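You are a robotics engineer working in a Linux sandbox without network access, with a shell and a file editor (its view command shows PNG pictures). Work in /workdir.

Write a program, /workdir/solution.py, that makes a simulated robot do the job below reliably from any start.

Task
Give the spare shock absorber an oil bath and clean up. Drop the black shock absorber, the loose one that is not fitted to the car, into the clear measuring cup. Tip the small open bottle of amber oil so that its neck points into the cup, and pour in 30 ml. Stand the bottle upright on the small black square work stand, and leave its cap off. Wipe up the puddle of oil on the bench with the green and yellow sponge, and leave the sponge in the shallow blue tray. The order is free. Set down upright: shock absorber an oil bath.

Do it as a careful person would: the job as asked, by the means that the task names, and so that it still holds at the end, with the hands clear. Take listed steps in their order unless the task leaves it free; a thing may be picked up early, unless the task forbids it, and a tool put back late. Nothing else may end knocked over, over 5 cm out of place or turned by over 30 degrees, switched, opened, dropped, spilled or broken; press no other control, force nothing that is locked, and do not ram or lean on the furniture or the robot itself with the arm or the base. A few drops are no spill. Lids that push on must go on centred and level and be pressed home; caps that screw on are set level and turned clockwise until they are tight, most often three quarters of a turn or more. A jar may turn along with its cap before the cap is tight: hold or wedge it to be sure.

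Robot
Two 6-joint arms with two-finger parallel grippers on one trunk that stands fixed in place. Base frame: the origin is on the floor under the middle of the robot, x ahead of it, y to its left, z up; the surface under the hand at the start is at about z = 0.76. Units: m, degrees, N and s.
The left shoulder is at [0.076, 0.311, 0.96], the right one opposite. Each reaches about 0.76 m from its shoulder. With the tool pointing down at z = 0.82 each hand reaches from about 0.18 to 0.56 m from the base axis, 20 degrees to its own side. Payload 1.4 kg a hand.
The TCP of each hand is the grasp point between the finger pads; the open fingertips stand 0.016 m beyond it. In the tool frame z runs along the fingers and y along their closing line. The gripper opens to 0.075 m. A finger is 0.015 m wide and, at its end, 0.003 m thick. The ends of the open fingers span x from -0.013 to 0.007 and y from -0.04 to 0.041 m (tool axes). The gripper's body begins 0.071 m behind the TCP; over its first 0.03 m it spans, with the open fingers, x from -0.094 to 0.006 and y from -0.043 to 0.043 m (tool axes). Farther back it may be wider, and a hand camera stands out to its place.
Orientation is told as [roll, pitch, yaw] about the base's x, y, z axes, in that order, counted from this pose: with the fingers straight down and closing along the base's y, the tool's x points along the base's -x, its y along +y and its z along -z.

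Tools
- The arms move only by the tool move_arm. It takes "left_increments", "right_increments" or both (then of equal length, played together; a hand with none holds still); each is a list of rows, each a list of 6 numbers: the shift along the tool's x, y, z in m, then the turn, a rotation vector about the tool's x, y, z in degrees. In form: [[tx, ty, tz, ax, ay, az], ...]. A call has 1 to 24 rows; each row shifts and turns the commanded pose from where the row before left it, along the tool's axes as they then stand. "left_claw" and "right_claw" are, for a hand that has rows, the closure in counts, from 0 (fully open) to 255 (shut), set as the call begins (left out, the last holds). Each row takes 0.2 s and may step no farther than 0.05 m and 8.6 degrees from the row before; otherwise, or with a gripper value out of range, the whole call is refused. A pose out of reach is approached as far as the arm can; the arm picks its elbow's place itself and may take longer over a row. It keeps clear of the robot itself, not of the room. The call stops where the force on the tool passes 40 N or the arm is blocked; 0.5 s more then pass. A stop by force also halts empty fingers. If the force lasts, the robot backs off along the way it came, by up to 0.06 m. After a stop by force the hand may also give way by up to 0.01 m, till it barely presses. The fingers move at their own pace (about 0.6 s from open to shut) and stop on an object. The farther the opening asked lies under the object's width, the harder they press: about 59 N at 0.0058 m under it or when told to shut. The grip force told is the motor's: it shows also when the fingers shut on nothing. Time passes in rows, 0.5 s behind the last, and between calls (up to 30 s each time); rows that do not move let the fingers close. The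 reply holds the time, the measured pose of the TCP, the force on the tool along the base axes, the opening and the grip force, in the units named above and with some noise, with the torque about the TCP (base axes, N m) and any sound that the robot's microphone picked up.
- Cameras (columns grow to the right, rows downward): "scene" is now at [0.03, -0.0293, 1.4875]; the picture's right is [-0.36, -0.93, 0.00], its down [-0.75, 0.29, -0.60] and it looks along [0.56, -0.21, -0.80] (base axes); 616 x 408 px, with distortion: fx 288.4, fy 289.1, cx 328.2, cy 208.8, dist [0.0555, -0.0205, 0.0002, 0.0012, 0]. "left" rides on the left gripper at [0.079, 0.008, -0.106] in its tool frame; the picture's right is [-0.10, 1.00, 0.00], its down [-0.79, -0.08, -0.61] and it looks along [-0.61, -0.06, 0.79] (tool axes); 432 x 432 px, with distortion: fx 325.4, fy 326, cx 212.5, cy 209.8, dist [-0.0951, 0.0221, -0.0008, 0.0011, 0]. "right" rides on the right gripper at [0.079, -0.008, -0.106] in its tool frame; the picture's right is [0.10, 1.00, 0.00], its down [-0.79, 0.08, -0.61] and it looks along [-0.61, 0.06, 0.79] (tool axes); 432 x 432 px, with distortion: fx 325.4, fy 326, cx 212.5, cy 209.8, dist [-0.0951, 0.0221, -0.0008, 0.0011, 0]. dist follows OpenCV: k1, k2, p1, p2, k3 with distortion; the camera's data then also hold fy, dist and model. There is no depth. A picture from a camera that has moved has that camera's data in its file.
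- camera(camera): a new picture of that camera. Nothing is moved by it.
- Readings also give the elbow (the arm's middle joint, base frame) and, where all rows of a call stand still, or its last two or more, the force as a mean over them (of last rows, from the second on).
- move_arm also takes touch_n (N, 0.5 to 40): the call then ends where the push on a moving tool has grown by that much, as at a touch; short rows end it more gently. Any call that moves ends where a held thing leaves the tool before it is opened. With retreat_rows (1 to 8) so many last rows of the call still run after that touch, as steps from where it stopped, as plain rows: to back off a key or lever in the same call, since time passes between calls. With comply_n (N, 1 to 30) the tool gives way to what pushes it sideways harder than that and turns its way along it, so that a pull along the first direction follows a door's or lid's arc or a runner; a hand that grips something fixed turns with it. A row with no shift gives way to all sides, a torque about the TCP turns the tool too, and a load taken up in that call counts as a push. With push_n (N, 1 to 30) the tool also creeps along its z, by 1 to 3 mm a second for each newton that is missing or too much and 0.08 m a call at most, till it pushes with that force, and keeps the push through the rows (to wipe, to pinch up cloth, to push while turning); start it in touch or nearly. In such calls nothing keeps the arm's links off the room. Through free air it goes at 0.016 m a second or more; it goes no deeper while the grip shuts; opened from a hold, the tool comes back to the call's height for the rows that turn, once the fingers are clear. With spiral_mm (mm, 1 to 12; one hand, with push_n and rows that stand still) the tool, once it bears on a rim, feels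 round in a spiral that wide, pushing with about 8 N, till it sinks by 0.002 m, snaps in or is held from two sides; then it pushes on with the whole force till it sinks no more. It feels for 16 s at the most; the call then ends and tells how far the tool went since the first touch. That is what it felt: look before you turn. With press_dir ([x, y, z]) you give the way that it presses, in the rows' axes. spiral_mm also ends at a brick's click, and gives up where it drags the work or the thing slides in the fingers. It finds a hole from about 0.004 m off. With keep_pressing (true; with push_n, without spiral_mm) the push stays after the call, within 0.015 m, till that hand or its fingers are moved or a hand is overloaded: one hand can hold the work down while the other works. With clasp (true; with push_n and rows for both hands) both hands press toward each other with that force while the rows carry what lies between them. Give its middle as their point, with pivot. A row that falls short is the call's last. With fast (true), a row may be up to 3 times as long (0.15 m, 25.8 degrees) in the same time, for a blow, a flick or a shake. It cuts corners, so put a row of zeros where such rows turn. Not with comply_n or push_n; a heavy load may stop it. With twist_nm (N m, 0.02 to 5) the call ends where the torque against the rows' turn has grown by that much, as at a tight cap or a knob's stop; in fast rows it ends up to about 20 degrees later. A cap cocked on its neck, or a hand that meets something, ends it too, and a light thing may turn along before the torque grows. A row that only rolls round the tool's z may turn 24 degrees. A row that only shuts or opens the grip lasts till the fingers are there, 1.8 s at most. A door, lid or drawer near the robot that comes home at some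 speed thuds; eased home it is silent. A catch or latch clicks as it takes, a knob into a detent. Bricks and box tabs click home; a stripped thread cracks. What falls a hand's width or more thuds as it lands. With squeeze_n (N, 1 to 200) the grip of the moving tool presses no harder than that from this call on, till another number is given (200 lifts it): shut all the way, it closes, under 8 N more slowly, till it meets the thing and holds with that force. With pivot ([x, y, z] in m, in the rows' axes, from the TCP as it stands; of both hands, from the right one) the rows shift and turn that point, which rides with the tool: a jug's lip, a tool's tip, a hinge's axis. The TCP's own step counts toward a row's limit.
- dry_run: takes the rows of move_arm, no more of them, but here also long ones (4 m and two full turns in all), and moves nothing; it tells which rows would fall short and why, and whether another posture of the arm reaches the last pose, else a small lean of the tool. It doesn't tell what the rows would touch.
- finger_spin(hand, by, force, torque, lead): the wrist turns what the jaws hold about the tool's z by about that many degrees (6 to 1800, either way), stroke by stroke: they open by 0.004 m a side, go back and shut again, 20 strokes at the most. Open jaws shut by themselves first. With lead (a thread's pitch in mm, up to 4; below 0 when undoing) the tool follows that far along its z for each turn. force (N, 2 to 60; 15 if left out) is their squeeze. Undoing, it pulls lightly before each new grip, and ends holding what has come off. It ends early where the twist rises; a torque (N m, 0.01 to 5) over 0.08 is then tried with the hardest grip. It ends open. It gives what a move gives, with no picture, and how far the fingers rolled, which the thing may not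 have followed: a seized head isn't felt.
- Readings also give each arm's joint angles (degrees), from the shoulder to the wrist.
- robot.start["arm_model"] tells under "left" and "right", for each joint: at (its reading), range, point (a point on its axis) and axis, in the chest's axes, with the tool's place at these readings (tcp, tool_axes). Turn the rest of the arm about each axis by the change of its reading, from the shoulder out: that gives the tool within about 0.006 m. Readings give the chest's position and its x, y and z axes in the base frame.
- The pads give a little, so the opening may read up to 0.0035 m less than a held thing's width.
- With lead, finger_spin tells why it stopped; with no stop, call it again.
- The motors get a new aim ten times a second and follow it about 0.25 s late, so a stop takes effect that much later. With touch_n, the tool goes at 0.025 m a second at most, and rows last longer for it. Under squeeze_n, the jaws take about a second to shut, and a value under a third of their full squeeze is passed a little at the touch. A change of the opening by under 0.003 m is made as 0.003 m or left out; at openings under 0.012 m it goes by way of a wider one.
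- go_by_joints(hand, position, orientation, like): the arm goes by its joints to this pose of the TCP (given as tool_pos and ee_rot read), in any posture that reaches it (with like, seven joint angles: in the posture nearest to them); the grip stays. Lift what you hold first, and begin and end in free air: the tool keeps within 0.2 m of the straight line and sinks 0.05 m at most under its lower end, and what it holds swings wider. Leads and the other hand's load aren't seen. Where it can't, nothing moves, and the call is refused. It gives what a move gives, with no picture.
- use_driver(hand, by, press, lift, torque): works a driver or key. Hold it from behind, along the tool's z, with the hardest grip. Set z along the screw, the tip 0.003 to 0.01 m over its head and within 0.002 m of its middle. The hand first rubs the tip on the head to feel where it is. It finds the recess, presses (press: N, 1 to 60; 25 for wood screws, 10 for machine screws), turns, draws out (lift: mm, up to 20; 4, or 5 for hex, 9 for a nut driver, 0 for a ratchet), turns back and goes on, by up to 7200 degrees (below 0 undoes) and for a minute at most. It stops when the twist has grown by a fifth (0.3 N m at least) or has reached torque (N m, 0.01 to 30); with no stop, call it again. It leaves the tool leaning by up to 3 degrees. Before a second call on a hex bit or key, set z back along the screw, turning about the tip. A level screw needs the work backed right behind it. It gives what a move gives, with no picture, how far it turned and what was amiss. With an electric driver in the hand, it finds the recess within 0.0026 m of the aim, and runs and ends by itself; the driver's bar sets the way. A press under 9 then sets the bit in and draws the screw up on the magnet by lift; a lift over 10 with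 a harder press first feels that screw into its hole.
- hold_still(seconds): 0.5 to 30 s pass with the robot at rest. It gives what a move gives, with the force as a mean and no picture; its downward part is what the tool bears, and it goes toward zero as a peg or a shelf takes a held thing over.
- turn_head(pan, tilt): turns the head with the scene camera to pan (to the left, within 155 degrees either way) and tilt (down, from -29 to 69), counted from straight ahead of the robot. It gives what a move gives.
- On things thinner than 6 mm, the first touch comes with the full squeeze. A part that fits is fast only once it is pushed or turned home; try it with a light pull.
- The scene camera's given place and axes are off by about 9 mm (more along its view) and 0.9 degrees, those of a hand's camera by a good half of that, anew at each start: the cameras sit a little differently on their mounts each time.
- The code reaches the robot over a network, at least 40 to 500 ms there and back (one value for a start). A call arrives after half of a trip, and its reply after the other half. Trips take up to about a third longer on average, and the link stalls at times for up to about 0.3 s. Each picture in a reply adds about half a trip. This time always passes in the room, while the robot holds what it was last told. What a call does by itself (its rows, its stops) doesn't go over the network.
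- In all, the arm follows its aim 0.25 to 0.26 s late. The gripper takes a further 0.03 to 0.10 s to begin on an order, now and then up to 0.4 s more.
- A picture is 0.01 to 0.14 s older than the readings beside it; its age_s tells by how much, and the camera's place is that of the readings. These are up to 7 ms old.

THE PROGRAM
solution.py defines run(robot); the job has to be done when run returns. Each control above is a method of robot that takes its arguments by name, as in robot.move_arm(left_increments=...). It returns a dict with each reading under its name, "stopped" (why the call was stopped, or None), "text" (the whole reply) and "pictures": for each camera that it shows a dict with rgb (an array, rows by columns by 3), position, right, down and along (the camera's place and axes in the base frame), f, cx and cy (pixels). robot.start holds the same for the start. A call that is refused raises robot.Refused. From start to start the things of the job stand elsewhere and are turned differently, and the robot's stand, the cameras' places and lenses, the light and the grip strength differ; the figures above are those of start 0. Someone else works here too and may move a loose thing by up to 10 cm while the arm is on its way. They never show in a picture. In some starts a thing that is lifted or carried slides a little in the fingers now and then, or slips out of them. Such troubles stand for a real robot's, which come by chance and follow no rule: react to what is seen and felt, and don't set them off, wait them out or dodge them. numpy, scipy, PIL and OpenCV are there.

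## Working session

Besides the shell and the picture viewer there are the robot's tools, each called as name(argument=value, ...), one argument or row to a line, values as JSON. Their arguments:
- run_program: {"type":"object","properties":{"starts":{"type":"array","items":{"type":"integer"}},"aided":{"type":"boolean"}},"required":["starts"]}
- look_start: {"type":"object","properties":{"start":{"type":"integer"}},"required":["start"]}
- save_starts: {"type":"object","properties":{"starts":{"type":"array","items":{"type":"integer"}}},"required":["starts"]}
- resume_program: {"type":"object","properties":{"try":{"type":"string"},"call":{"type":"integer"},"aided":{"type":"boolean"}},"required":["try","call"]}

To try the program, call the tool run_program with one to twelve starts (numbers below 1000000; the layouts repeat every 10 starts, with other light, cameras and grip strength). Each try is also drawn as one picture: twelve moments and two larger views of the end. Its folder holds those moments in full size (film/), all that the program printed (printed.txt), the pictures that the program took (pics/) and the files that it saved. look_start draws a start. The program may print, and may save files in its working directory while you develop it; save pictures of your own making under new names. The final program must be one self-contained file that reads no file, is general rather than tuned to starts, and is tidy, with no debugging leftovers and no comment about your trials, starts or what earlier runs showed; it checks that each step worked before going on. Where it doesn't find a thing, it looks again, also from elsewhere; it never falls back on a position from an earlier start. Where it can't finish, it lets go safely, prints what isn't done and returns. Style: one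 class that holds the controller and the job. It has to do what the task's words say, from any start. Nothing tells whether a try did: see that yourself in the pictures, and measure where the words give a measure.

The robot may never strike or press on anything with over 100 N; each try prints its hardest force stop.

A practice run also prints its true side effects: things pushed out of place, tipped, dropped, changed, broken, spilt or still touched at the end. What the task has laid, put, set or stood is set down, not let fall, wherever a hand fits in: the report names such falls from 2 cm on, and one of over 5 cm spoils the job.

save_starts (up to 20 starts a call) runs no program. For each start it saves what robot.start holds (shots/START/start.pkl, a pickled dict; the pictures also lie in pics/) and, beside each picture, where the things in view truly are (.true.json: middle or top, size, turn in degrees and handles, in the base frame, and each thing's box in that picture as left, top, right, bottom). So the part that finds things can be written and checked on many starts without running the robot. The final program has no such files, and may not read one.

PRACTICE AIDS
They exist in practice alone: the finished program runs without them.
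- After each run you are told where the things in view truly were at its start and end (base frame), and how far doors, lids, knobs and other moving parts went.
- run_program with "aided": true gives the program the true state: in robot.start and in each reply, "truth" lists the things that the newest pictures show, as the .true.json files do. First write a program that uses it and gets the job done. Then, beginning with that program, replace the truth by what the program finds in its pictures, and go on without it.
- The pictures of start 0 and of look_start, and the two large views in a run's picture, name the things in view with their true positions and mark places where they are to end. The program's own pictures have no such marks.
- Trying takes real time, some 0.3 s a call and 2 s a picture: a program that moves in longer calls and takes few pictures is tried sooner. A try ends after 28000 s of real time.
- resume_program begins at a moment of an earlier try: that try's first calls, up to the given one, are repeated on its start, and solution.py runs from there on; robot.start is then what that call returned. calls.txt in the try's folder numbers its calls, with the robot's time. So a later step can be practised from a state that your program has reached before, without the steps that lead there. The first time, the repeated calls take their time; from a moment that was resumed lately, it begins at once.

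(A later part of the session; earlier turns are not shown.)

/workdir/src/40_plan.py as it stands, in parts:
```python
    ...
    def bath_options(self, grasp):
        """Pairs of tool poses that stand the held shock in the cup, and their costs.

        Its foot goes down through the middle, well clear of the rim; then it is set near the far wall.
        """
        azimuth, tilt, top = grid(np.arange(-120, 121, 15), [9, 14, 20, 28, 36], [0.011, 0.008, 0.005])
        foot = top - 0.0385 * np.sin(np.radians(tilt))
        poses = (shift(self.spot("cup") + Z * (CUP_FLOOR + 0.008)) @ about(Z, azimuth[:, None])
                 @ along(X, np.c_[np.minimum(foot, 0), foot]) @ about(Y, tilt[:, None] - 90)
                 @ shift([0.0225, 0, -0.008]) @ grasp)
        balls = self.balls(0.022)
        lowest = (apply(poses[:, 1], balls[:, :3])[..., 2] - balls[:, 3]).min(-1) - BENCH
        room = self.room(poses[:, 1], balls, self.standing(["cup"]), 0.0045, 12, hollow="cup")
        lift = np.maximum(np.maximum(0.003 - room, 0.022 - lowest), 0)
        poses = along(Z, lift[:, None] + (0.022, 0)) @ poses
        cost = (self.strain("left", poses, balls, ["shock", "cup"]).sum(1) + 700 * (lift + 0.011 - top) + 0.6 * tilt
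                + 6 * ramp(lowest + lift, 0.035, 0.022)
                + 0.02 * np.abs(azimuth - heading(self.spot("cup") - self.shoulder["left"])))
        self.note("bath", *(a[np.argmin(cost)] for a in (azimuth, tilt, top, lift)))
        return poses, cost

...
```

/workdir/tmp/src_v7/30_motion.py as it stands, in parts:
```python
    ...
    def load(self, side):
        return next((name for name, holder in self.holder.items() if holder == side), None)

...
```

```bash
cd /workdir && awk '/== bathe_shock/{f=1} f' runs/047_start193/out.txt | head -50; echo ------; awk '/== bathe_shock/{f=1} f' runs/047_start183/out.txt | cut -c1-170 | grep -v "^  search" | head -90; cat tmp/pt.py
```

```text
== bathe_shock 211.8
#43 left t=216.9
     left ok q0.77 s0.02 u0.02 
     shock ok q0.81 s0.11 u1.95 e(-6 -5 0) y-8
     cup ok q0.96 s0.55 u2.05 e(-6 -5 0)
#44 left t=222.2
     left ok q0.86 s0.05 u0.05 
     shock ok q0.76 s0.14 u0.49 e(-6 -6 0) y-8
  grasping shock e(-6 -6 0) y-8 [0.381, 0.145, 0.768] 0 tool [0.3729 0.1624 0.7794] open 0.04 [0.4, 1.1, -2.4]
#45 left t=230.8
     cup ok q0.95 s1.75 u3.53 e(-6 -5 0)
  bath -15.0 9.0 0.011 0.0
#46 left t=236.6
     cup ok q0.59 s0.94 u2.83 e(-5 -4 0)
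  bath -15.0 9.0 0.011 0.0
#47 left t=239.7
     cup NO q0.57 s0.57 e(-5 -4 0)
  glimpse cup 0.4987
  bath -15.0 9.0 0.011 0.0
#48 left t=242.4
     cup ok q0.61 s2.89 u1.59 e(-5 -4 0)
  releasing shock e(-6 -7 -2) [0.507, 0.216, 0.794] 80 tool [0.4914 0.2112 0.816 ] open 0.0151 [0.0, 0.9, 3.1]
#49 left t=254.9
     left ok q0.68 s0.04 u0.04 
     cup ok q0.69 s0.84 u0.19 e(-5 -4 0)
  bathed 0.2203
== regroup 254.9
#50 scene t=261.8
== put_back left 261.8
== park left 261.8
== put_back right 261.8
== park right 261.8
end 261.8 [-0.6797 -0.2223  0.6574  0.372  -0.7424  4.9893] [ 1.2522  0.2335 -0.1809  1.8669 -4.5138 -2.1413]
------
== bathe_shock 278.2
#60 left t=283.7
     left ok q0.73 s0.07 u0.07 
     shock ok q0.80 s0.07 u1.92 e(-6 -7 0) y-9
     cup ok q0.95 s1.06 u6.54 e(-6 -6 0)
#61 left t=289.4
     left ok q0.85 s0.06 u0.06 
     shock NO q0.00 s0.00 e(-66 28 0) y-9
     shock NO q0.00 s0.00 e(-66 28 0) y-9
  TROUBLE RuntimeError('the shock is not where it was expected')
== regroup 289.4
#62 scene t=299.8
     shock NO q0.00 s0.00 e(-66 28 0) y-9
     shock ok q0.85 s0.11 u0.11 e(-7 -7 0) y-7
     cup ok q0.96 s0.00 u0.01 e(-6 -6 0)
== bathe_shock 299.8
#63 left t=305.1
     left ok q0.90 s0.02 u0.02 
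     shock ok q0.60 s0.01 u0.46 e(-7 -7 0) y-7
#64 left t=310.7
     left ok q0.88 s0.04 u0.04 
     shock ok q0.53 s0.03 u1.43 e(-7 -7 0) y-6
  grasping shock e(-7 -7 0) y-6 [0.442, 0.11, 0.768] 36 tool [0.4369 0.0878 0.7771] open 0.0397 [-7.7, 3.8, 0.3]
#65 left t=321.6
  rest [0.426 0.1   0.76 ] -120.0 0.632
  releasing shock e(-8 -7 -1) [0.434, 0.107, 0.768] 35 tool [0.4175 0.085  0.7772] open 0.015 [0.0, -1.1, 2.9]
#66 left t=334.8
     left ok q0.67 s0.03 u0.03 
     shock ok q0.80 s0.02 u0.13 e(-9 -7 0) y-8
#67 left t=340.4
     left ok q0.89 s0.04 u0.04 
     shock ok q0.74 s0.07 u2.08 e(-8 -6 0) y-8
  grasping shock e(-8 -6 0) y-8 [0.434, 0.107, 0.768] 36 tool [0.413  0.0797 0.7796] open 0.0395 [-0.4, -0.8, 2.1]
#68 left t=348.6
  bath -15.0 9.0 0.011 0.0
#69 left t=354.5
     cup ok q0.73 s1.48 u1.75 e(-5 -6 0)
  bath -15.0 9.0 0.011 0.0
#70 left t=357.1
     cup NO q0.64 s0.65 e(-5 -6 0)
  glimpse cup 0.518
  bath -15.0 9.0 0.011 0.0
#71 left t=360.0
     cup NO q0.44 s5.77 e(-5 -6 0)
  glimpse cup 0.2604
  TROUBLE RuntimeError('the cup is not where it was expected')
== put_back left 360.0
  releasing shock e(-8 -7 0) [0.433, 0.112, 0.768] 38 tool [0.4132 0.0848 0.7793] open 0.015 [-3.2, 4.5, 3.0]
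== put_back right 373.7
== regroup 373.7
#72 scene t=382.3
     shock ok q0.94 s0.00 u0.03 e(-8 -7 0) y-8
     cup ok q0.96 s0.00 u0.01 e(-5 -6 0)
== bathe_shock 382.3
#73 left t=388.4
     left ok q0.66 s0.02 u0.02 
     shock ok q0.79 s0.01 u0.19 e(-8 -7 0) y-8
#74 left t=393.9
     left ok q0.91 s0.02 u0.02 
     shock ok q0.75 s0.01 u1.09 e(-8 -6 0) y-8
  grasping shock e(-8 -6 0) y-8 [0.433, 0.112, 0.768] 36 tool [0.412  0.0846 0.7792] open 0.0401 [0.2, -3.4, 3.9]
#75 left t=402.0
  bath -15.0 9.0 0.011 0.0
#76 left t=408.0
     cup ok q0.78 s1.57 u1.63 e(-5 -5 0)
  bath -15.0 9.0 0.011 0.0
#77 left t=410.6
     cup NO q0.60 s0.44 e(-5 -5 0)
  glimpse cup 0.5394
  bath -15.0 9.0 0.011 0.0
#78 left t=413.8
     cup ok q0.48 s6.32 u5.20 e(-5 -5 0)
  releasing shock e(2 -6 7) [0.505, 0.214, 0.794] 84 tool [0.4996 0.2103 0.8253] open 0.0144 [-2.0, -0.7, 4.1]
#79 left t=426.7
     left ok q0.69 s0.03 u0.03 
     cup ok q0.70 s0.73 u5.97 e(-11 -5 0)
  bathed 0.2027
== regroup 426.7
#80 scene t=434.3
== put_back left 434.3
== park left 434.3
== put_back right 434.3
== park right 434.3
end 434.3 [-0.8411  0.0807  0.4657  1.1432 -0.6537  5.4009] [ 1.1805  0.073  -0.0753  1.9255 -4.6741 -1.9624]
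"""pt.py RUN first count [cols] [size]: tile the program's pictures"""
import sys,glob,cv2,numpy as np
fs=sorted(glob.glob(f'/workdir/runs/{sys.argv[1]}/pics/*.png')); a=int(sys.argv[2]); n=int(sys.argv[3]); c=int(sys.argv[4]) if len(sys.argv)>4 else 5; S=int(sys.argv[5]) if len(sys.argv)>5 else 330
ims=[]
for f in [f for f in fs if int(f.split('/')[-1][:3])>=a][:n]:
    im=cv2.imread(f)
    if 'scene' in f: im=im[90:330,220:460]
    im=cv2.resize(im,(S,S),interpolation=cv2.INTER_AREA); cv2.putText(im,f.split('/')[-1][:-4],(4,16),0,.55,(0,0,255),2); ims.append(im)
while len(ims)%c: ims.append(0*ims[0])
cv2.imwrite('/workdir/tmp/a.png',np.vstack([np.hstack(ims[i:i+c]) for i in range(0,len(ims),c)]))
```

```bash
cd /workdir && ls runs/047_start183/pics | tail -9 | tr '\n' ' '; ls runs/047_start193/pics | tail -9 | tr '\n' ' '; python - <<'E'
import pickle,cv2,numpy as np
ims=[]
for r,idx in (('047_start183',[74,75,77,78,79]),('047_start193',[44,45,47,48,49])):
    L=pickle.load(open(f'runs/{r}/log.pkl','rb'))
    row=[]
    for i in idx:
        im=L['pics'][i]['rgb'][...,::-1].copy()
        im=cv2.resize(im[110:400,70:360],(380,380),interpolation=cv2.INTER_CUBIC); cv2.putText(im,f'{r[-3:]} #{i}',(4,16),0,.55,(0,0,255),2); row.append(im)
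    ims.append(np.hstack(row))
cv2.imwrite('tmp/a.png',np.vstack(ims))
E
```

```text
246_left.png 248_left.json 248_left.png 250_left.json 250_left.png 257_left.json 257_left.png 262_scene.json 262_scene.png 163_left.png 167_left.json 167_left.png 169_left.json 169_left.png 178_left.json 178_left.png 182_scene.json 182_scene.png 
```

View /workdir/tmp/a.png

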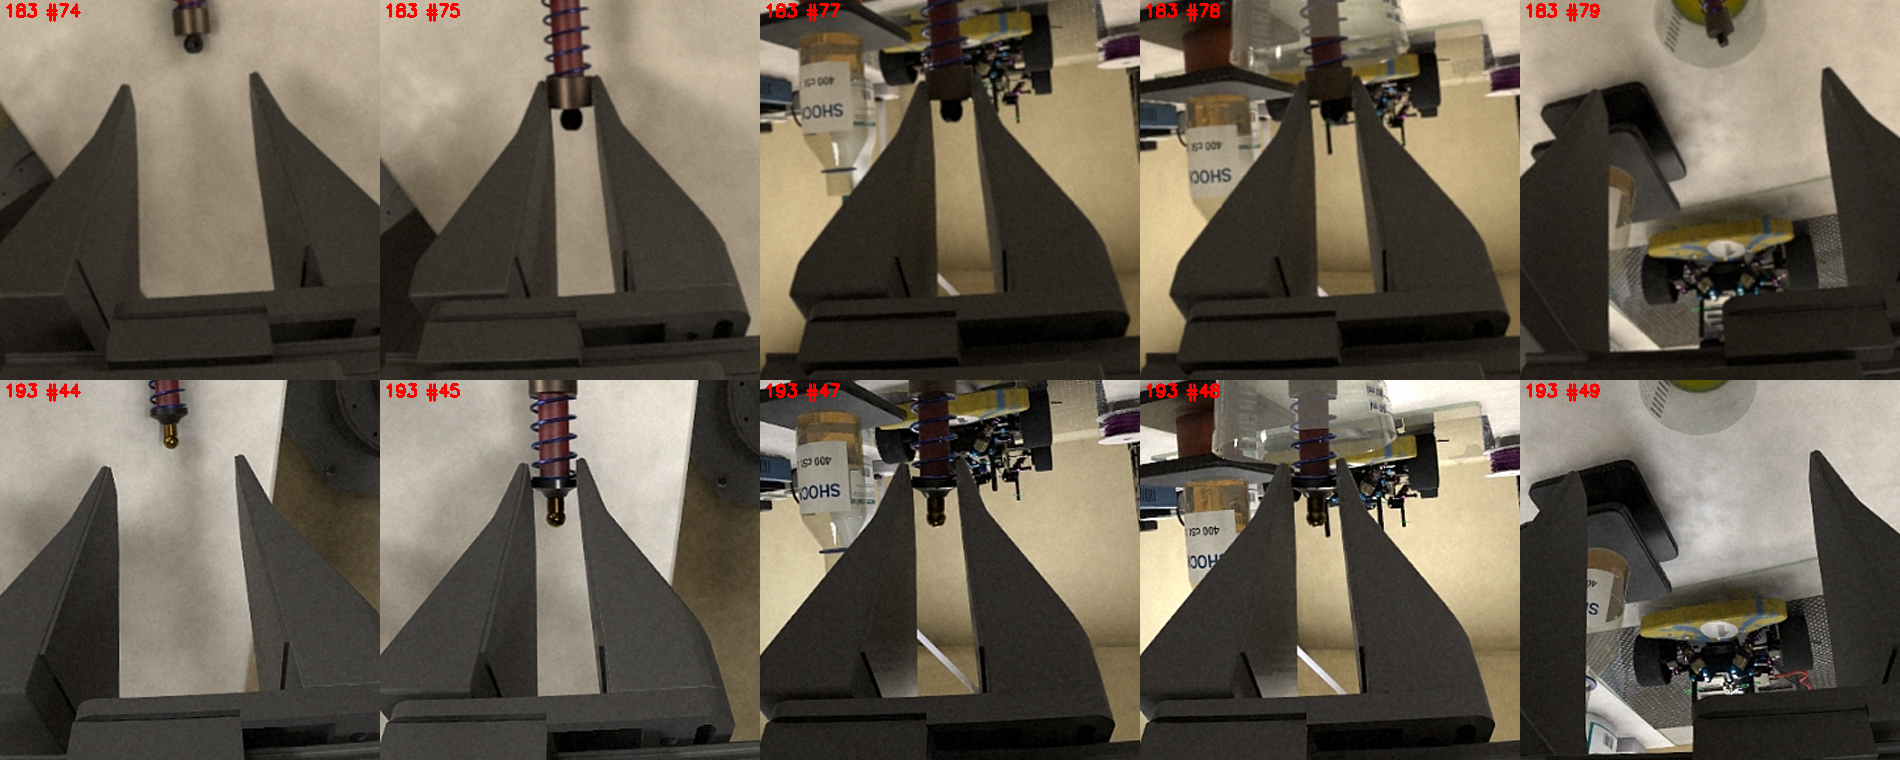

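```bash
cd /workdir && sed -i 's/\[9, 14, 20, 28, 36\]/[12, 16, 22, 28, 36]/' src/40_plan.py && diff -r src tmp/src_v7; ./final.sh && awk 'length>120' solution.py; grep -n "note\|open(\|pickle\|truth" solution.py; cp solution.py tmp/final_v7.py; python -m pyflakes solution.py 2>&1 | head; cat src/20_vision.py src/45_dose.py
```

```text
diff -r src/40_plan.py tmp/src_v7/40_plan.py
204c204
<         azimuth, tilt, top = grid(np.arange(-120, 121, 15), [12, 16, 22, 28, 36], [0.011, 0.008, 0.005])
---
>         azimuth, tilt, top = grid(np.arange(-120, 121, 15), [12, 16, 22, 28, 36], [0.014, 0.011, 0.008, 0.005])
214c214
<         cost = (self.strain("left", poses, balls, ["shock", "cup"]).sum(1) + 700 * (lift + 0.011 - top) + 0.6 * tilt
---
>         cost = (self.strain("left", poses, balls, ["shock", "cup"]).sum(1) + 700 * (lift + 0.014 - top) + 0.6 * tilt
1483 solution.py
python3.13: No module named pyflakes
    # ---------------------------------------------------------------- vision

    @staticmethod
    def told_pose(picture):
        pose = shift(picture["position"])
        pose[:3, :3] = Rotation.from_matrix(np.c_[picture["right"], picture["down"], picture["along"]]).as_matrix()
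        return pose

    def camera(self, shot, state=None):
        state = self.state if state is None else state
        name = shot["camera"]
        pose = self.tool(name, state) @ self.mount[name] if name in SIDES else self.told_pose(shot)
        return pose @ nudge(state[..., self.slot["mount", name]])

    @staticmethod
    def lens(shot, points):
        """Pixels of points given in the camera's frame."""
        depth = np.maximum(points[..., 2], 0.01)
        x, y = np.clip(points[..., 0] / depth, -1.5, 1.5), np.clip(points[..., 1] / depth, -1.5, 1.5)
        k1, k2, p1, p2, k3 = shot["dist"]
        r = x * x + y * y
        gain = 1 + r * (k1 + r * (k2 + r * k3))
        return np.stack([shot["cx"] + shot["f"] * (x * gain + 2 * p1 * x * y + p2 * (r + 2 * x * x)),
                         shot["cy"] + shot["fy"] * (y * gain + 2 * p2 * x * y + p1 * (r + 2 * y * y))], -1)

    def pixels(self, shot, name, points, state=None):
        """Pixels of points given in a thing's frame, or in the base frame if there is no name."""
        frame = np.linalg.inv(self.camera(shot, state))
        return self.lens(shot, apply(frame @ self.pose(name, state) if name else frame, points))

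    @staticmethod
    def sample(image, pixels, blank=np.nan):
        flat = np.asarray(pixels, np.float32).reshape(-1, pixels.shape[-2], 2)
        values = cv2.remap(image, flat, None, cv2.INTER_LINEAR, borderValue=(blank,) * 3)
        return values.reshape(pixels.shape[:-1] + image.shape[2:])

    @staticmethod
    def fill(mask, pixels):
        cv2.fillConvexPoly(mask, cv2.convexHull(np.round(pixels).astype(np.int32)), 1)

    def fingers(self, side, points):
        return [(points + Y * self.opening(side) / 2) * (1, sign, 1) for sign in (-1, 1)]

    def shoot(self, camera):
        """A new picture, its colours scaled so that the bench is white."""
        shot = dict(self.robot.camera(camera=camera)["pictures"][camera], camera=camera, materials={})
        rgb = shot["rgb"].astype(np.float32)
        hidden = np.zeros(rgb.shape[:2], np.uint8)
        if camera in SIDES:
            self.age(camera)
            for finger in self.fingers(camera, np.r_[FINGERTIP, FINGER_SHANK, [(0, .03, -.075), (-.09, 0, -.075)]]):
                self.fill(hidden, self.pixels(shot, camera, finger))
            hidden[int(self.pixels(shot, camera, np.array([[.006, 0, -.057]]))[0, 1]):] = 1
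        shot["gripper"] = cv2.dilate(hidden, np.ones((9, 9), np.uint8))
        bench = np.stack(grid(np.arange(.36, .75, .008), np.arange(-.4, .45, .008), [BENCH]), -1)
        colours = self.sample(np.where(shot["gripper"][..., None], 0, rgb), self.pixels(shot, None, bench), 0)
        white = self.white.get(camera, np.percentile(rgb, 90, (0, 1)))
        neutral = (colours / white).min(1) > 0.76 * (colours / white).max(1)
        colours = colours[neutral & (colours.min(1) > 70) & (colours.max(1) < 253)]
        if len(colours) > 40:
            bright = colours[:, 1] > 0.7 * np.percentile(colours[:, 1], 85)
            white = self.white[camera] = np.median(colours[bright], 0)
        shot["colour"] = rgb / white.astype(np.float32)
        self.shots[camera] = shot
        return shot

    def material(self, shot, name):
        """An image that steps up by one from the surroundings into a material."""
        if name not in shot["materials"]:
            red, green, blue = np.moveaxis(cv2.GaussianBlur(shot["colour"], (0, 0), 0.7) + 0.02, -1, 0)
            light, warm, cool = (red + green + blue) / 3, red / green, blue / green
            scourer = ramp(warm, .95, .83) * ramp(cool, 1.0, .92)
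            foam = ramp(cool, .75, .55) * ramp(warm, 1.45, 1.30)
            tinted = ramp(np.maximum(abs(warm - 1), abs(cool - 1)), .12, .3)
            image = {
                "green": lambda: scourer,
                "sponge": lambda: np.maximum(scourer, foam),
                "blue": lambda: ramp(blue / red, 1.2, 1.7),
                "collar": lambda: ramp(light / ndimage.grey_closing(light, 13), .85, .6) * ramp(blue / red, .72, .9),
                "dark": lambda: ramp(light, .70, .40) * (1 - tinted),
                "matt": lambda: ramp(light, .70, .40) * ramp(np.maximum(abs(red - green), abs(blue - green)), .10, .05),
                "deep": lambda: np.maximum(ramp(light, .68, .40), tinted * ramp(warm, 1.1, 1.25)),
                "spring": lambda: ramp(warm, 1.08, 1.2) * ramp(cool, .88, 1.0) * ramp(light, .7, .5),
                "golden": lambda: ramp(blue / red, .94, .82) * ramp(warm, .97, 1.02) * ramp(warm, 1.65, 1.45),
                "haze": lambda: ramp(light, .42, .52) * ramp(light, 1.02, .9) * (1 - tinted),
                "shade": lambda: np.where(ndimage.maximum_filter((light < .28) | (blue < .5 * red) | (warm < .8), 3),
                                          np.nan, -np.log(light) / .22),
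                "bath": lambda: ramp(blue / red, .95, .83) * ramp(light, .2, .3),
                "dim": lambda: -np.log(light) / .25,
                "unblue": lambda: -np.log(blue) / .4,
                "black": lambda: ramp(red, .36, .26) * ramp(blue / red, .4, .6),
                "bench": lambda: ramp(light, .42, .52) * (1 - tinted),
                "amber": lambda: ramp(blue / red, .88, .70) * ramp(warm, 1.65, 1.45)
                * ramp(warm - 1, 0.01, 0.02 + 0.45 * abs(1 - cool)) ** 3,
                "oil": lambda: ramp(cool, .93, .84) * ramp(warm, 1.10, 1.06) * ramp(warm, .88, .94)
                * ramp(cool, .50, .60) * ramp(light, .35, .5),
                "streak": lambda: ramp(ndimage.median_filter(cool, 11) - cool, .02, .05),
                "glass": lambda: np.where(ndimage.maximum_filter((light < .42) | (tinted > .3), 3),
                                          np.nan, -np.log(light) / .18),
            }[name]()
            shot["materials"][name] = image.astype(np.float32)
        return shot["materials"][name]

    def parts(self, shot, name):
        if name == "sponge" and name in self.holder:
            return SQUEEZED
        if self.support.get(name) == "tray":
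            return SOAKED
        if name == "bottle" and name in self.holder and self.tilt() > 50:
            return SHAPES[name][1:]
        if name in SIDES:
            return ([("dark", tip, (.001, 1)) for tip in self.fingers(name, FINGERTIP)]
                    + [("dark", shank, (-.035, -.004)) for shank in self.fingers(name, FINGER_SHANK)])
        return FROM_ABOVE[name] if name in FROM_ABOVE and self.steepness(shot, name) > 38 else SHAPES[name]

    def steepness(self, shot, name):
        """How far from above a camera looks at a thing."""
        eye = place(np.linalg.inv(self.pose(name)) @ self.camera(shot))
        return np.degrees(np.arcsin(eye[2] / length(eye)))

    def outline(self, shot, name, state=None, parts=None):
        """Samples of a thing's outline for each part: material, points, pixels, outward normals.

        Also returns the share of the outline that the camera can see.
        """
        frame = np.linalg.inv(self.camera(shot, state)) @ self.pose(name, state)
        hulls, found, total = [], [], 0
        for material, points, span in parts or self.parts(shot, name):
            pixels = self.lens(shot, apply(frame, points))
            order = cv2.convexHull(pixels.astype(np.float32), returnPoints=False).ravel()
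            order = np.r_[order, order[0]]
            sides = np.diff(pixels[order], axis=0)
            normals = sides[:, ::-1] * (1, -1) / (length(sides)[:, None] + 1e-9)
            hulls.append((material, span, points[order], pixels[order], normals))
        for material, (low, high), corners, polygon, normals in hulls:
            run = np.r_[0, np.cumsum(length(np.diff(polygon, axis=0)))]
            at = np.arange(0.5, run[-1], max(2.0, run[-1] / 70))
            points = np.stack([np.interp(at, run, c) for c in corners.T], -1)
            pixels, outward = self.lens(shot, apply(frame, points)), normals[np.searchsorted(run, at) - 1]
            keep = (points[:, 2] > low) & (points[:, 2] < high)
            for other in hulls:
                if other[0] == material and other[3] is not polygon:
                    keep &= (((pixels + 2 * outward)[:, None] - other[3][:-1]) * other[4]).sum(-1).max(1) > 0
            total += keep.sum()
            keep &= ((pixels > 4) & (pixels < np.array(shot["rgb"].shape[1::-1]) - 5)).all(1)
            keep[keep] = shot["hidden"][tuple(pixels[keep].astype(int).T[::-1])] == 0
            if keep.any():
                found.append((material, points[keep], pixels[keep], outward[keep]))
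        return found, sum(len(part[1]) for part in found) / max(total, 1)

    def hide(self, shot, name, covers):
        """Mark what the gripper and the covering things hide from view."""
        shot["hidden"] = shot["gripper"] * (name not in SIDES)
        for other in covers:
            if (apply(np.linalg.inv(self.camera(shot)) @ self.pose(other), CLOUDS[other])[:, 2] > 0.03).all():
                self.fill(shot["hidden"], self.pixels(shot, other, CLOUDS[other]))

    def masked(self, shot, material):
        return np.where(shot["hidden"], np.float32(np.nan), self.material(shot, material))

    @staticmethod
    def balance(normals):
        """Weights that give each direction of an outline the same say."""
        weights = 1 / (2 + (np.maximum(normals @ normals.T, 0) ** 8).sum(1))
        return weights / weights.sum()

    def slide(self, shot, outline, reach):
        """The shift in the picture, within reach, that lays an outline best on its material."""
        _, pixels, normals = map(np.concatenate, list(zip(*outline))[1:])
        gap = 1.2 + 0.025 * np.ptp(pixels, axis=0).max()
        weights = self.balance(normals)
        shifts = np.stack(grid(*[np.linspace(-reach, reach, 2 * int(reach / max(1, gap / 2)) + 1)] * 2), -1)
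        scores = []
        for material, _, pixels, normals in outline:
            outer = inner = self.masked(shot, material)
            if material in ("collar", "deep") and shot["camera"] in SIDES:
                inner = ndimage.maximum_filter(np.nan_to_num(outer), int(gap) * 2 - 1)
            moved = pixels + shifts[:, None]
            inside = self.sample(inner, moved - gap * normals)
            outside = np.maximum(*(self.sample(outer, moved + far * normals) for far in (gap, 2.5 * gap)))
            scores.append(np.nan_to_num(np.clip(inside - outside, -0.3, 1)))
        score = np.concatenate(scores, 1) @ weights
        best = np.argmax(score - 0.03 * length(shifts) / reach)
        return shifts[best], score[best]

    def edges(self, shot, outline, reach):
        """The edge across each sample of an outline: points, pixels, normals, weights, scale."""
        offsets = np.arange(-reach - 2, reach + 2.1, 0.5)
        rows = []
        for material, points, pixels, normals in outline:
            line = pixels[:, None] + offsets[:, None] * normals[:, None]
            level = self.sample(self.masked(shot, material), line)
            step = np.nan_to_num(np.clip(np.fmax(level[:, :-8], level[:, 2:-6]) - level[:, 8:], 0, 1))
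            colour = ndimage.gaussian_filter1d(self.sample(shot["colour"], line, 0), 1.6, axis=1, order=1)
            score = step * length(colour)[:, 4:-4]
            best = (score * np.exp(-(offsets[4:-4] / (1.5 * reach)) ** 2)).argmax(1)
            near = np.abs(np.arange(score.shape[1]) - best[:, None]) <= 2
            peak = (score * near) ** 2 + 1e-12 * near
            across = peak @ offsets[4:-4] / peak.sum(1)
            rows.append((points, pixels + across[:, None] * normals, normals, step[np.arange(len(best)), best]))
        return (*map(np.concatenate, zip(*rows)), reach / 2)

    def see(self, shot, name, stray=0.02, least=0.4, leeway=1.0):
        """Fit a thing near its believed place and update the estimate; tells whether it was found.

        A fit that is at odds with the estimate is taken only if it moves the thing by less than leeway.
        """
        def distance(thing):
            return length(place(self.pose(thing) @ along(Z, FOOTPRINTS[thing][3])) - place(self.camera(shot)))

        self.hide(shot, name, [] if name in SIDES or name in self.holder else
                  [other for other in self.anchor if other != "cup" and distance(other) < distance(name)])
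        outline, visible = self.outline(shot, name)
        if visible < 0.3:
            return False
        loose = self.cov if name in SIDES else self.loosened(name, self.spread(name))
        steps = np.vstack([np.zeros(len(self.state)), 1e-5 * np.eye(len(self.state))])
        middle = self.pixels(shot, name, outline[0][1].mean(0)[None], self.state + steps)[:, 0]
        slope = (middle[1:] - middle[0]).T / 1e-5
        depth = length(place(self.pose(name)) - place(self.camera(shot)))
        doubt = np.sqrt(np.diag(slope @ self.cov @ slope.T).max())
        reach = 0 if stray is None else 3 * doubt + stray * shot["f"] / depth
        offset, _ = self.slide(shot, outline, np.clip(reach, 3, 30 if name in self.holder else 90))
        points, pixels, normals = map(np.concatenate, list(zip(*outline))[1:])
        edges = (points, pixels + offset, normals, np.full(len(points), 0.1), 100.0)
        state = self.correct(shot, name, edges, self.state, loose)[0]
        for reach in (3, 2, 2) if shot["camera"] == "scene" else (7, 5, 3, 2):
            outline, visible = self.outline(shot, name, state)
            if visible < 0.3:
                return False
            edges = self.edges(shot, outline, reach)
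            state, cov, surprise = self.correct(shot, name, edges, state, loose)
        points, pixels, normals, weights, _ = edges
        misses = ((self.pixels(shot, name, points, state) - pixels) * normals).sum(-1)
        quality = self.balance(normals) @ (weights * (np.abs(misses) < 1.2 + 0.0008 * shot["f"] / depth))
        self.note("see", shot, name, state, edges, quality, surprise)
        if quality < least or surprise > 25:
            return False
        *unmoved, surprise = self.correct(shot, name, edges, state, self.cov, rounds=1)
        self.note("unmoved", surprise)
        if surprise < 14:
            state, cov = unmoved
        elif length(place(self.pose(name, state)) - self.spot(name)) >= leeway:
            return False
        self.state, self.cov = state, cov
        return True

    def glimpse(self, shot, name, cover):
        """Tell whether the little that shows of a thing past a cover is where it should be."""
        self.hide(shot, name, [cover])
        outline = self.outline(shot, name)[0]
        reach = 0.008 * shot["f"] / length(self.spot(name) - place(self.camera(shot)))
        self.note("glimpse", name, self.slide(shot, outline, reach)[1] if outline else -1)
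        return bool(outline) and self.slide(shot, outline, reach)[1] > 0.3

    def search(self, shot, name, within):
        """Look for a thing in a picture taken from above: within reach of its last place, if it had one."""
        material, points, _ = FROM_ABOVE.get(name, SHAPES[name])[0]
        sign, marks = SIGNS[name]
        self.hide(shot, name, self.holder)
        xs, ys = np.arange(.28, .84, .004), np.arange(-.50, .50, .004)
        spots = np.stack(grid(xs, ys, [BENCH]), -1).reshape(len(xs), len(ys), 3)
        view = self.sample(self.masked(shot, material), self.pixels(shot, None, spots + Z * points[:, 2].mean()))
        view = np.clip(np.nan_to_num(view), 0, 1.5)
        blur = np.ptp(points[:, 1]) / 3 / .004
        blob = ndimage.gaussian_filter(view, blur) - ndimage.gaussian_filter(view, 2.5 * blur)
        near = name not in self.anchor or length((spots - self.spot(name))[..., :2]) < within
        peaks = np.argwhere((blob == ndimage.maximum_filter(blob, 5)) & (blob > 0.03) & near)
        peaks = peaks[np.argsort(-blob[tuple(peaks.T)])[:80 if name in ROUND else 14]]
        before = dict(self.anchor), dict(self.support), self.state.copy(), self.cov
        guesses = []
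        for spot in spots[tuple(peaks.T)]:
            for yaw in [0.0] if name in ROUND else np.arange(0.0, 180, 12):
                self.assume(name, shift(spot) @ about(Z, yaw))
                outline, visible = self.outline(shot, name)
                if visible < 0.6:
                    continue
                corner = self.pixels(shot, None, spot + np.array([0 * X, 0.01 * X, 0.01 * Y]))
                scale = (corner[1:] - corner[0]).T / 0.01
                offset, score = self.slide(shot, outline, length(scale[:, 1]) * (0.028 if name in ROUND else 0.014))
                shown = self.sample(self.masked(shot, sign), self.pixels(shot, name, marks) + offset)
                shown = np.sort(np.nan_to_num(shown))
                pose = shift(np.r_[np.linalg.solve(scale, offset), 0]) @ self.anchor[name]
                if all(self.aside(other, place(pose)[None]) > sum(FOOTPRINTS[name][1:3]) - 0.007
                       for other in self.standing([name])):
                    guesses.append((score * np.sqrt(shown[len(shown) * 2 // 3:].mean()), pose))
        if guesses:
            score, pose = max(guesses, key=lambda guess: guess[0])
            self.note("search", name, sorted(((round(float(g[0]), 2), place(g[1])[:2]) for g in guesses), key=lambda g: -g[0]))
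            self.assume(name, pose)
            if score > 0.55 and self.see(shot, name, stray=None):
                return True
        self.anchor, self.support, self.state, self.cov = before
        return False

    # ---------------------------------------------------------------- dosing

    def oil_in_cup(self, shot):
        """Millilitres in the cup, from the height of the column that is both darker and yellower than the glass."""
        def column(depth, *materials):
            points = rings([(CUP_FLOOR, CUP_BORE), (CUP_FLOOR + depth, CUP_BORE + CUP_FLARE * depth)])
            return self.outline(shot, "cup", parts=[(material, points, (-1, 1)) for material in materials])[0]

        self.hide(shot, "cup", [])
        depths = np.arange(0.0005, 0.045, 0.002)
        fits = [(*self.slide(shot, column(depth, "bath", "dim"), 5), depth) for depth in depths]
        offset, _, depth = max(fits, key=lambda fit: fit[1])
        if self.slide(shot, column(depth, "bath"), 5)[1] < 0.35:
            return 0.0
        for reach in (3, 2, 2):
            material, points, pixels, normals = column(depth, "unblue")[0]
            _, edges, _, weights, _ = self.edges(shot, [(material, points, pixels + offset, normals)], reach)
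            raised = points + 0.001 * Z * (points[:, 2:] - CUP_FLOOR) / depth
            slope = np.c_[normals, ((self.pixels(shot, "cup", raised) - pixels) * normals).sum(1)]
            misses = ((edges - pixels - offset) * normals).sum(1)
            trust = np.sqrt(weights / (1 + (2 * misses / reach) ** 2))
            change = np.linalg.lstsq(slope * trust[:, None], misses * trust, rcond=1e-3)[0]
            offset, depth = offset + change[:2], max(depth + 0.001 * change[2], 0.0002)
        self.note("level", depth, offset)
        depth = max(depth - HALO, 0)
        top = CUP_BORE + CUP_FLARE * depth
        return 1e6 * np.pi * depth * (CUP_BORE ** 2 + CUP_BORE * top + top ** 2) / 3

    def tilt(self):
        return np.degrees(np.arccos(self.pose("bottle")[2, 2]))

    def tip(self, aim, *tilts):
        """Take the bottle's mouth over the cup through these tilts at a brisk, even pace."""
        rows = [self.tilt()]
        for tilt in tilts:
            rows.extend(np.linspace(rows[-1], tilt, 2 + int(abs(tilt - rows[-1]) / 7))[1:])
        self.drive("left", self.inverse("left", self.pouring(*aim, np.array(rows[1:]))[0]), rest=0)

    def gauge(self):
        """Measure the oil in the cup anew and tell how much has been added."""
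        shot = self.shoot("right")
        found = self.see(shot, "cup", stray=0.005, least=0.55)
        before, measured = self.poured, self.oil_in_cup(shot)
        self.insist("cup", found or measured)
        if measured < before - 3:
            raise RuntimeError("the cup cannot be read")
        self.poured = measured
        return measured - before

    def dose(self, aim):
        """Pour in short tips. Each ends by itself and is sized by what the one before gave.

        If the bottle seems to have turned in the fingers, or a tip seems to have given much less than
        it should, the next one errs on the shallow side.
        """
        brink, most = FIRST, 5
        self.gauge()
        for _ in range(50):
            missing = DOSE - self.poured
            if missing < 1.0:
                return
            believed = self.tilt()
            self.look("left")
            brink -= max(believed - self.tilt(), 0)
            past = np.clip(0.7 * (missing - TOP_UP) / TIP_YIELD, 0.9, most)
            dwell = int(np.clip(2 * (brink - DEEPEST + 4), 0, 12))
            peak = min(brink + past, DEEPEST)
            self.tip(aim, peak, *[peak] * (1 + dwell), min(brink, DEEPEST) - 10)
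            gained = self.gauge()
            doubtful = self.poured - gained > 2 and gained < TIP_YIELD * past / 2
            most = 2 if doubtful else 8 if gained > 0.5 else 5
            self.note("pulse", brink, peak, dwell, gained, self.poured)
            brink = peak - gained / TIP_YIELD + gained / DRAIN_YIELD + (dwell > 0 and gained < 0.5) * (brink - peak + 2)
        raise RuntimeError("no more oil comes")
```

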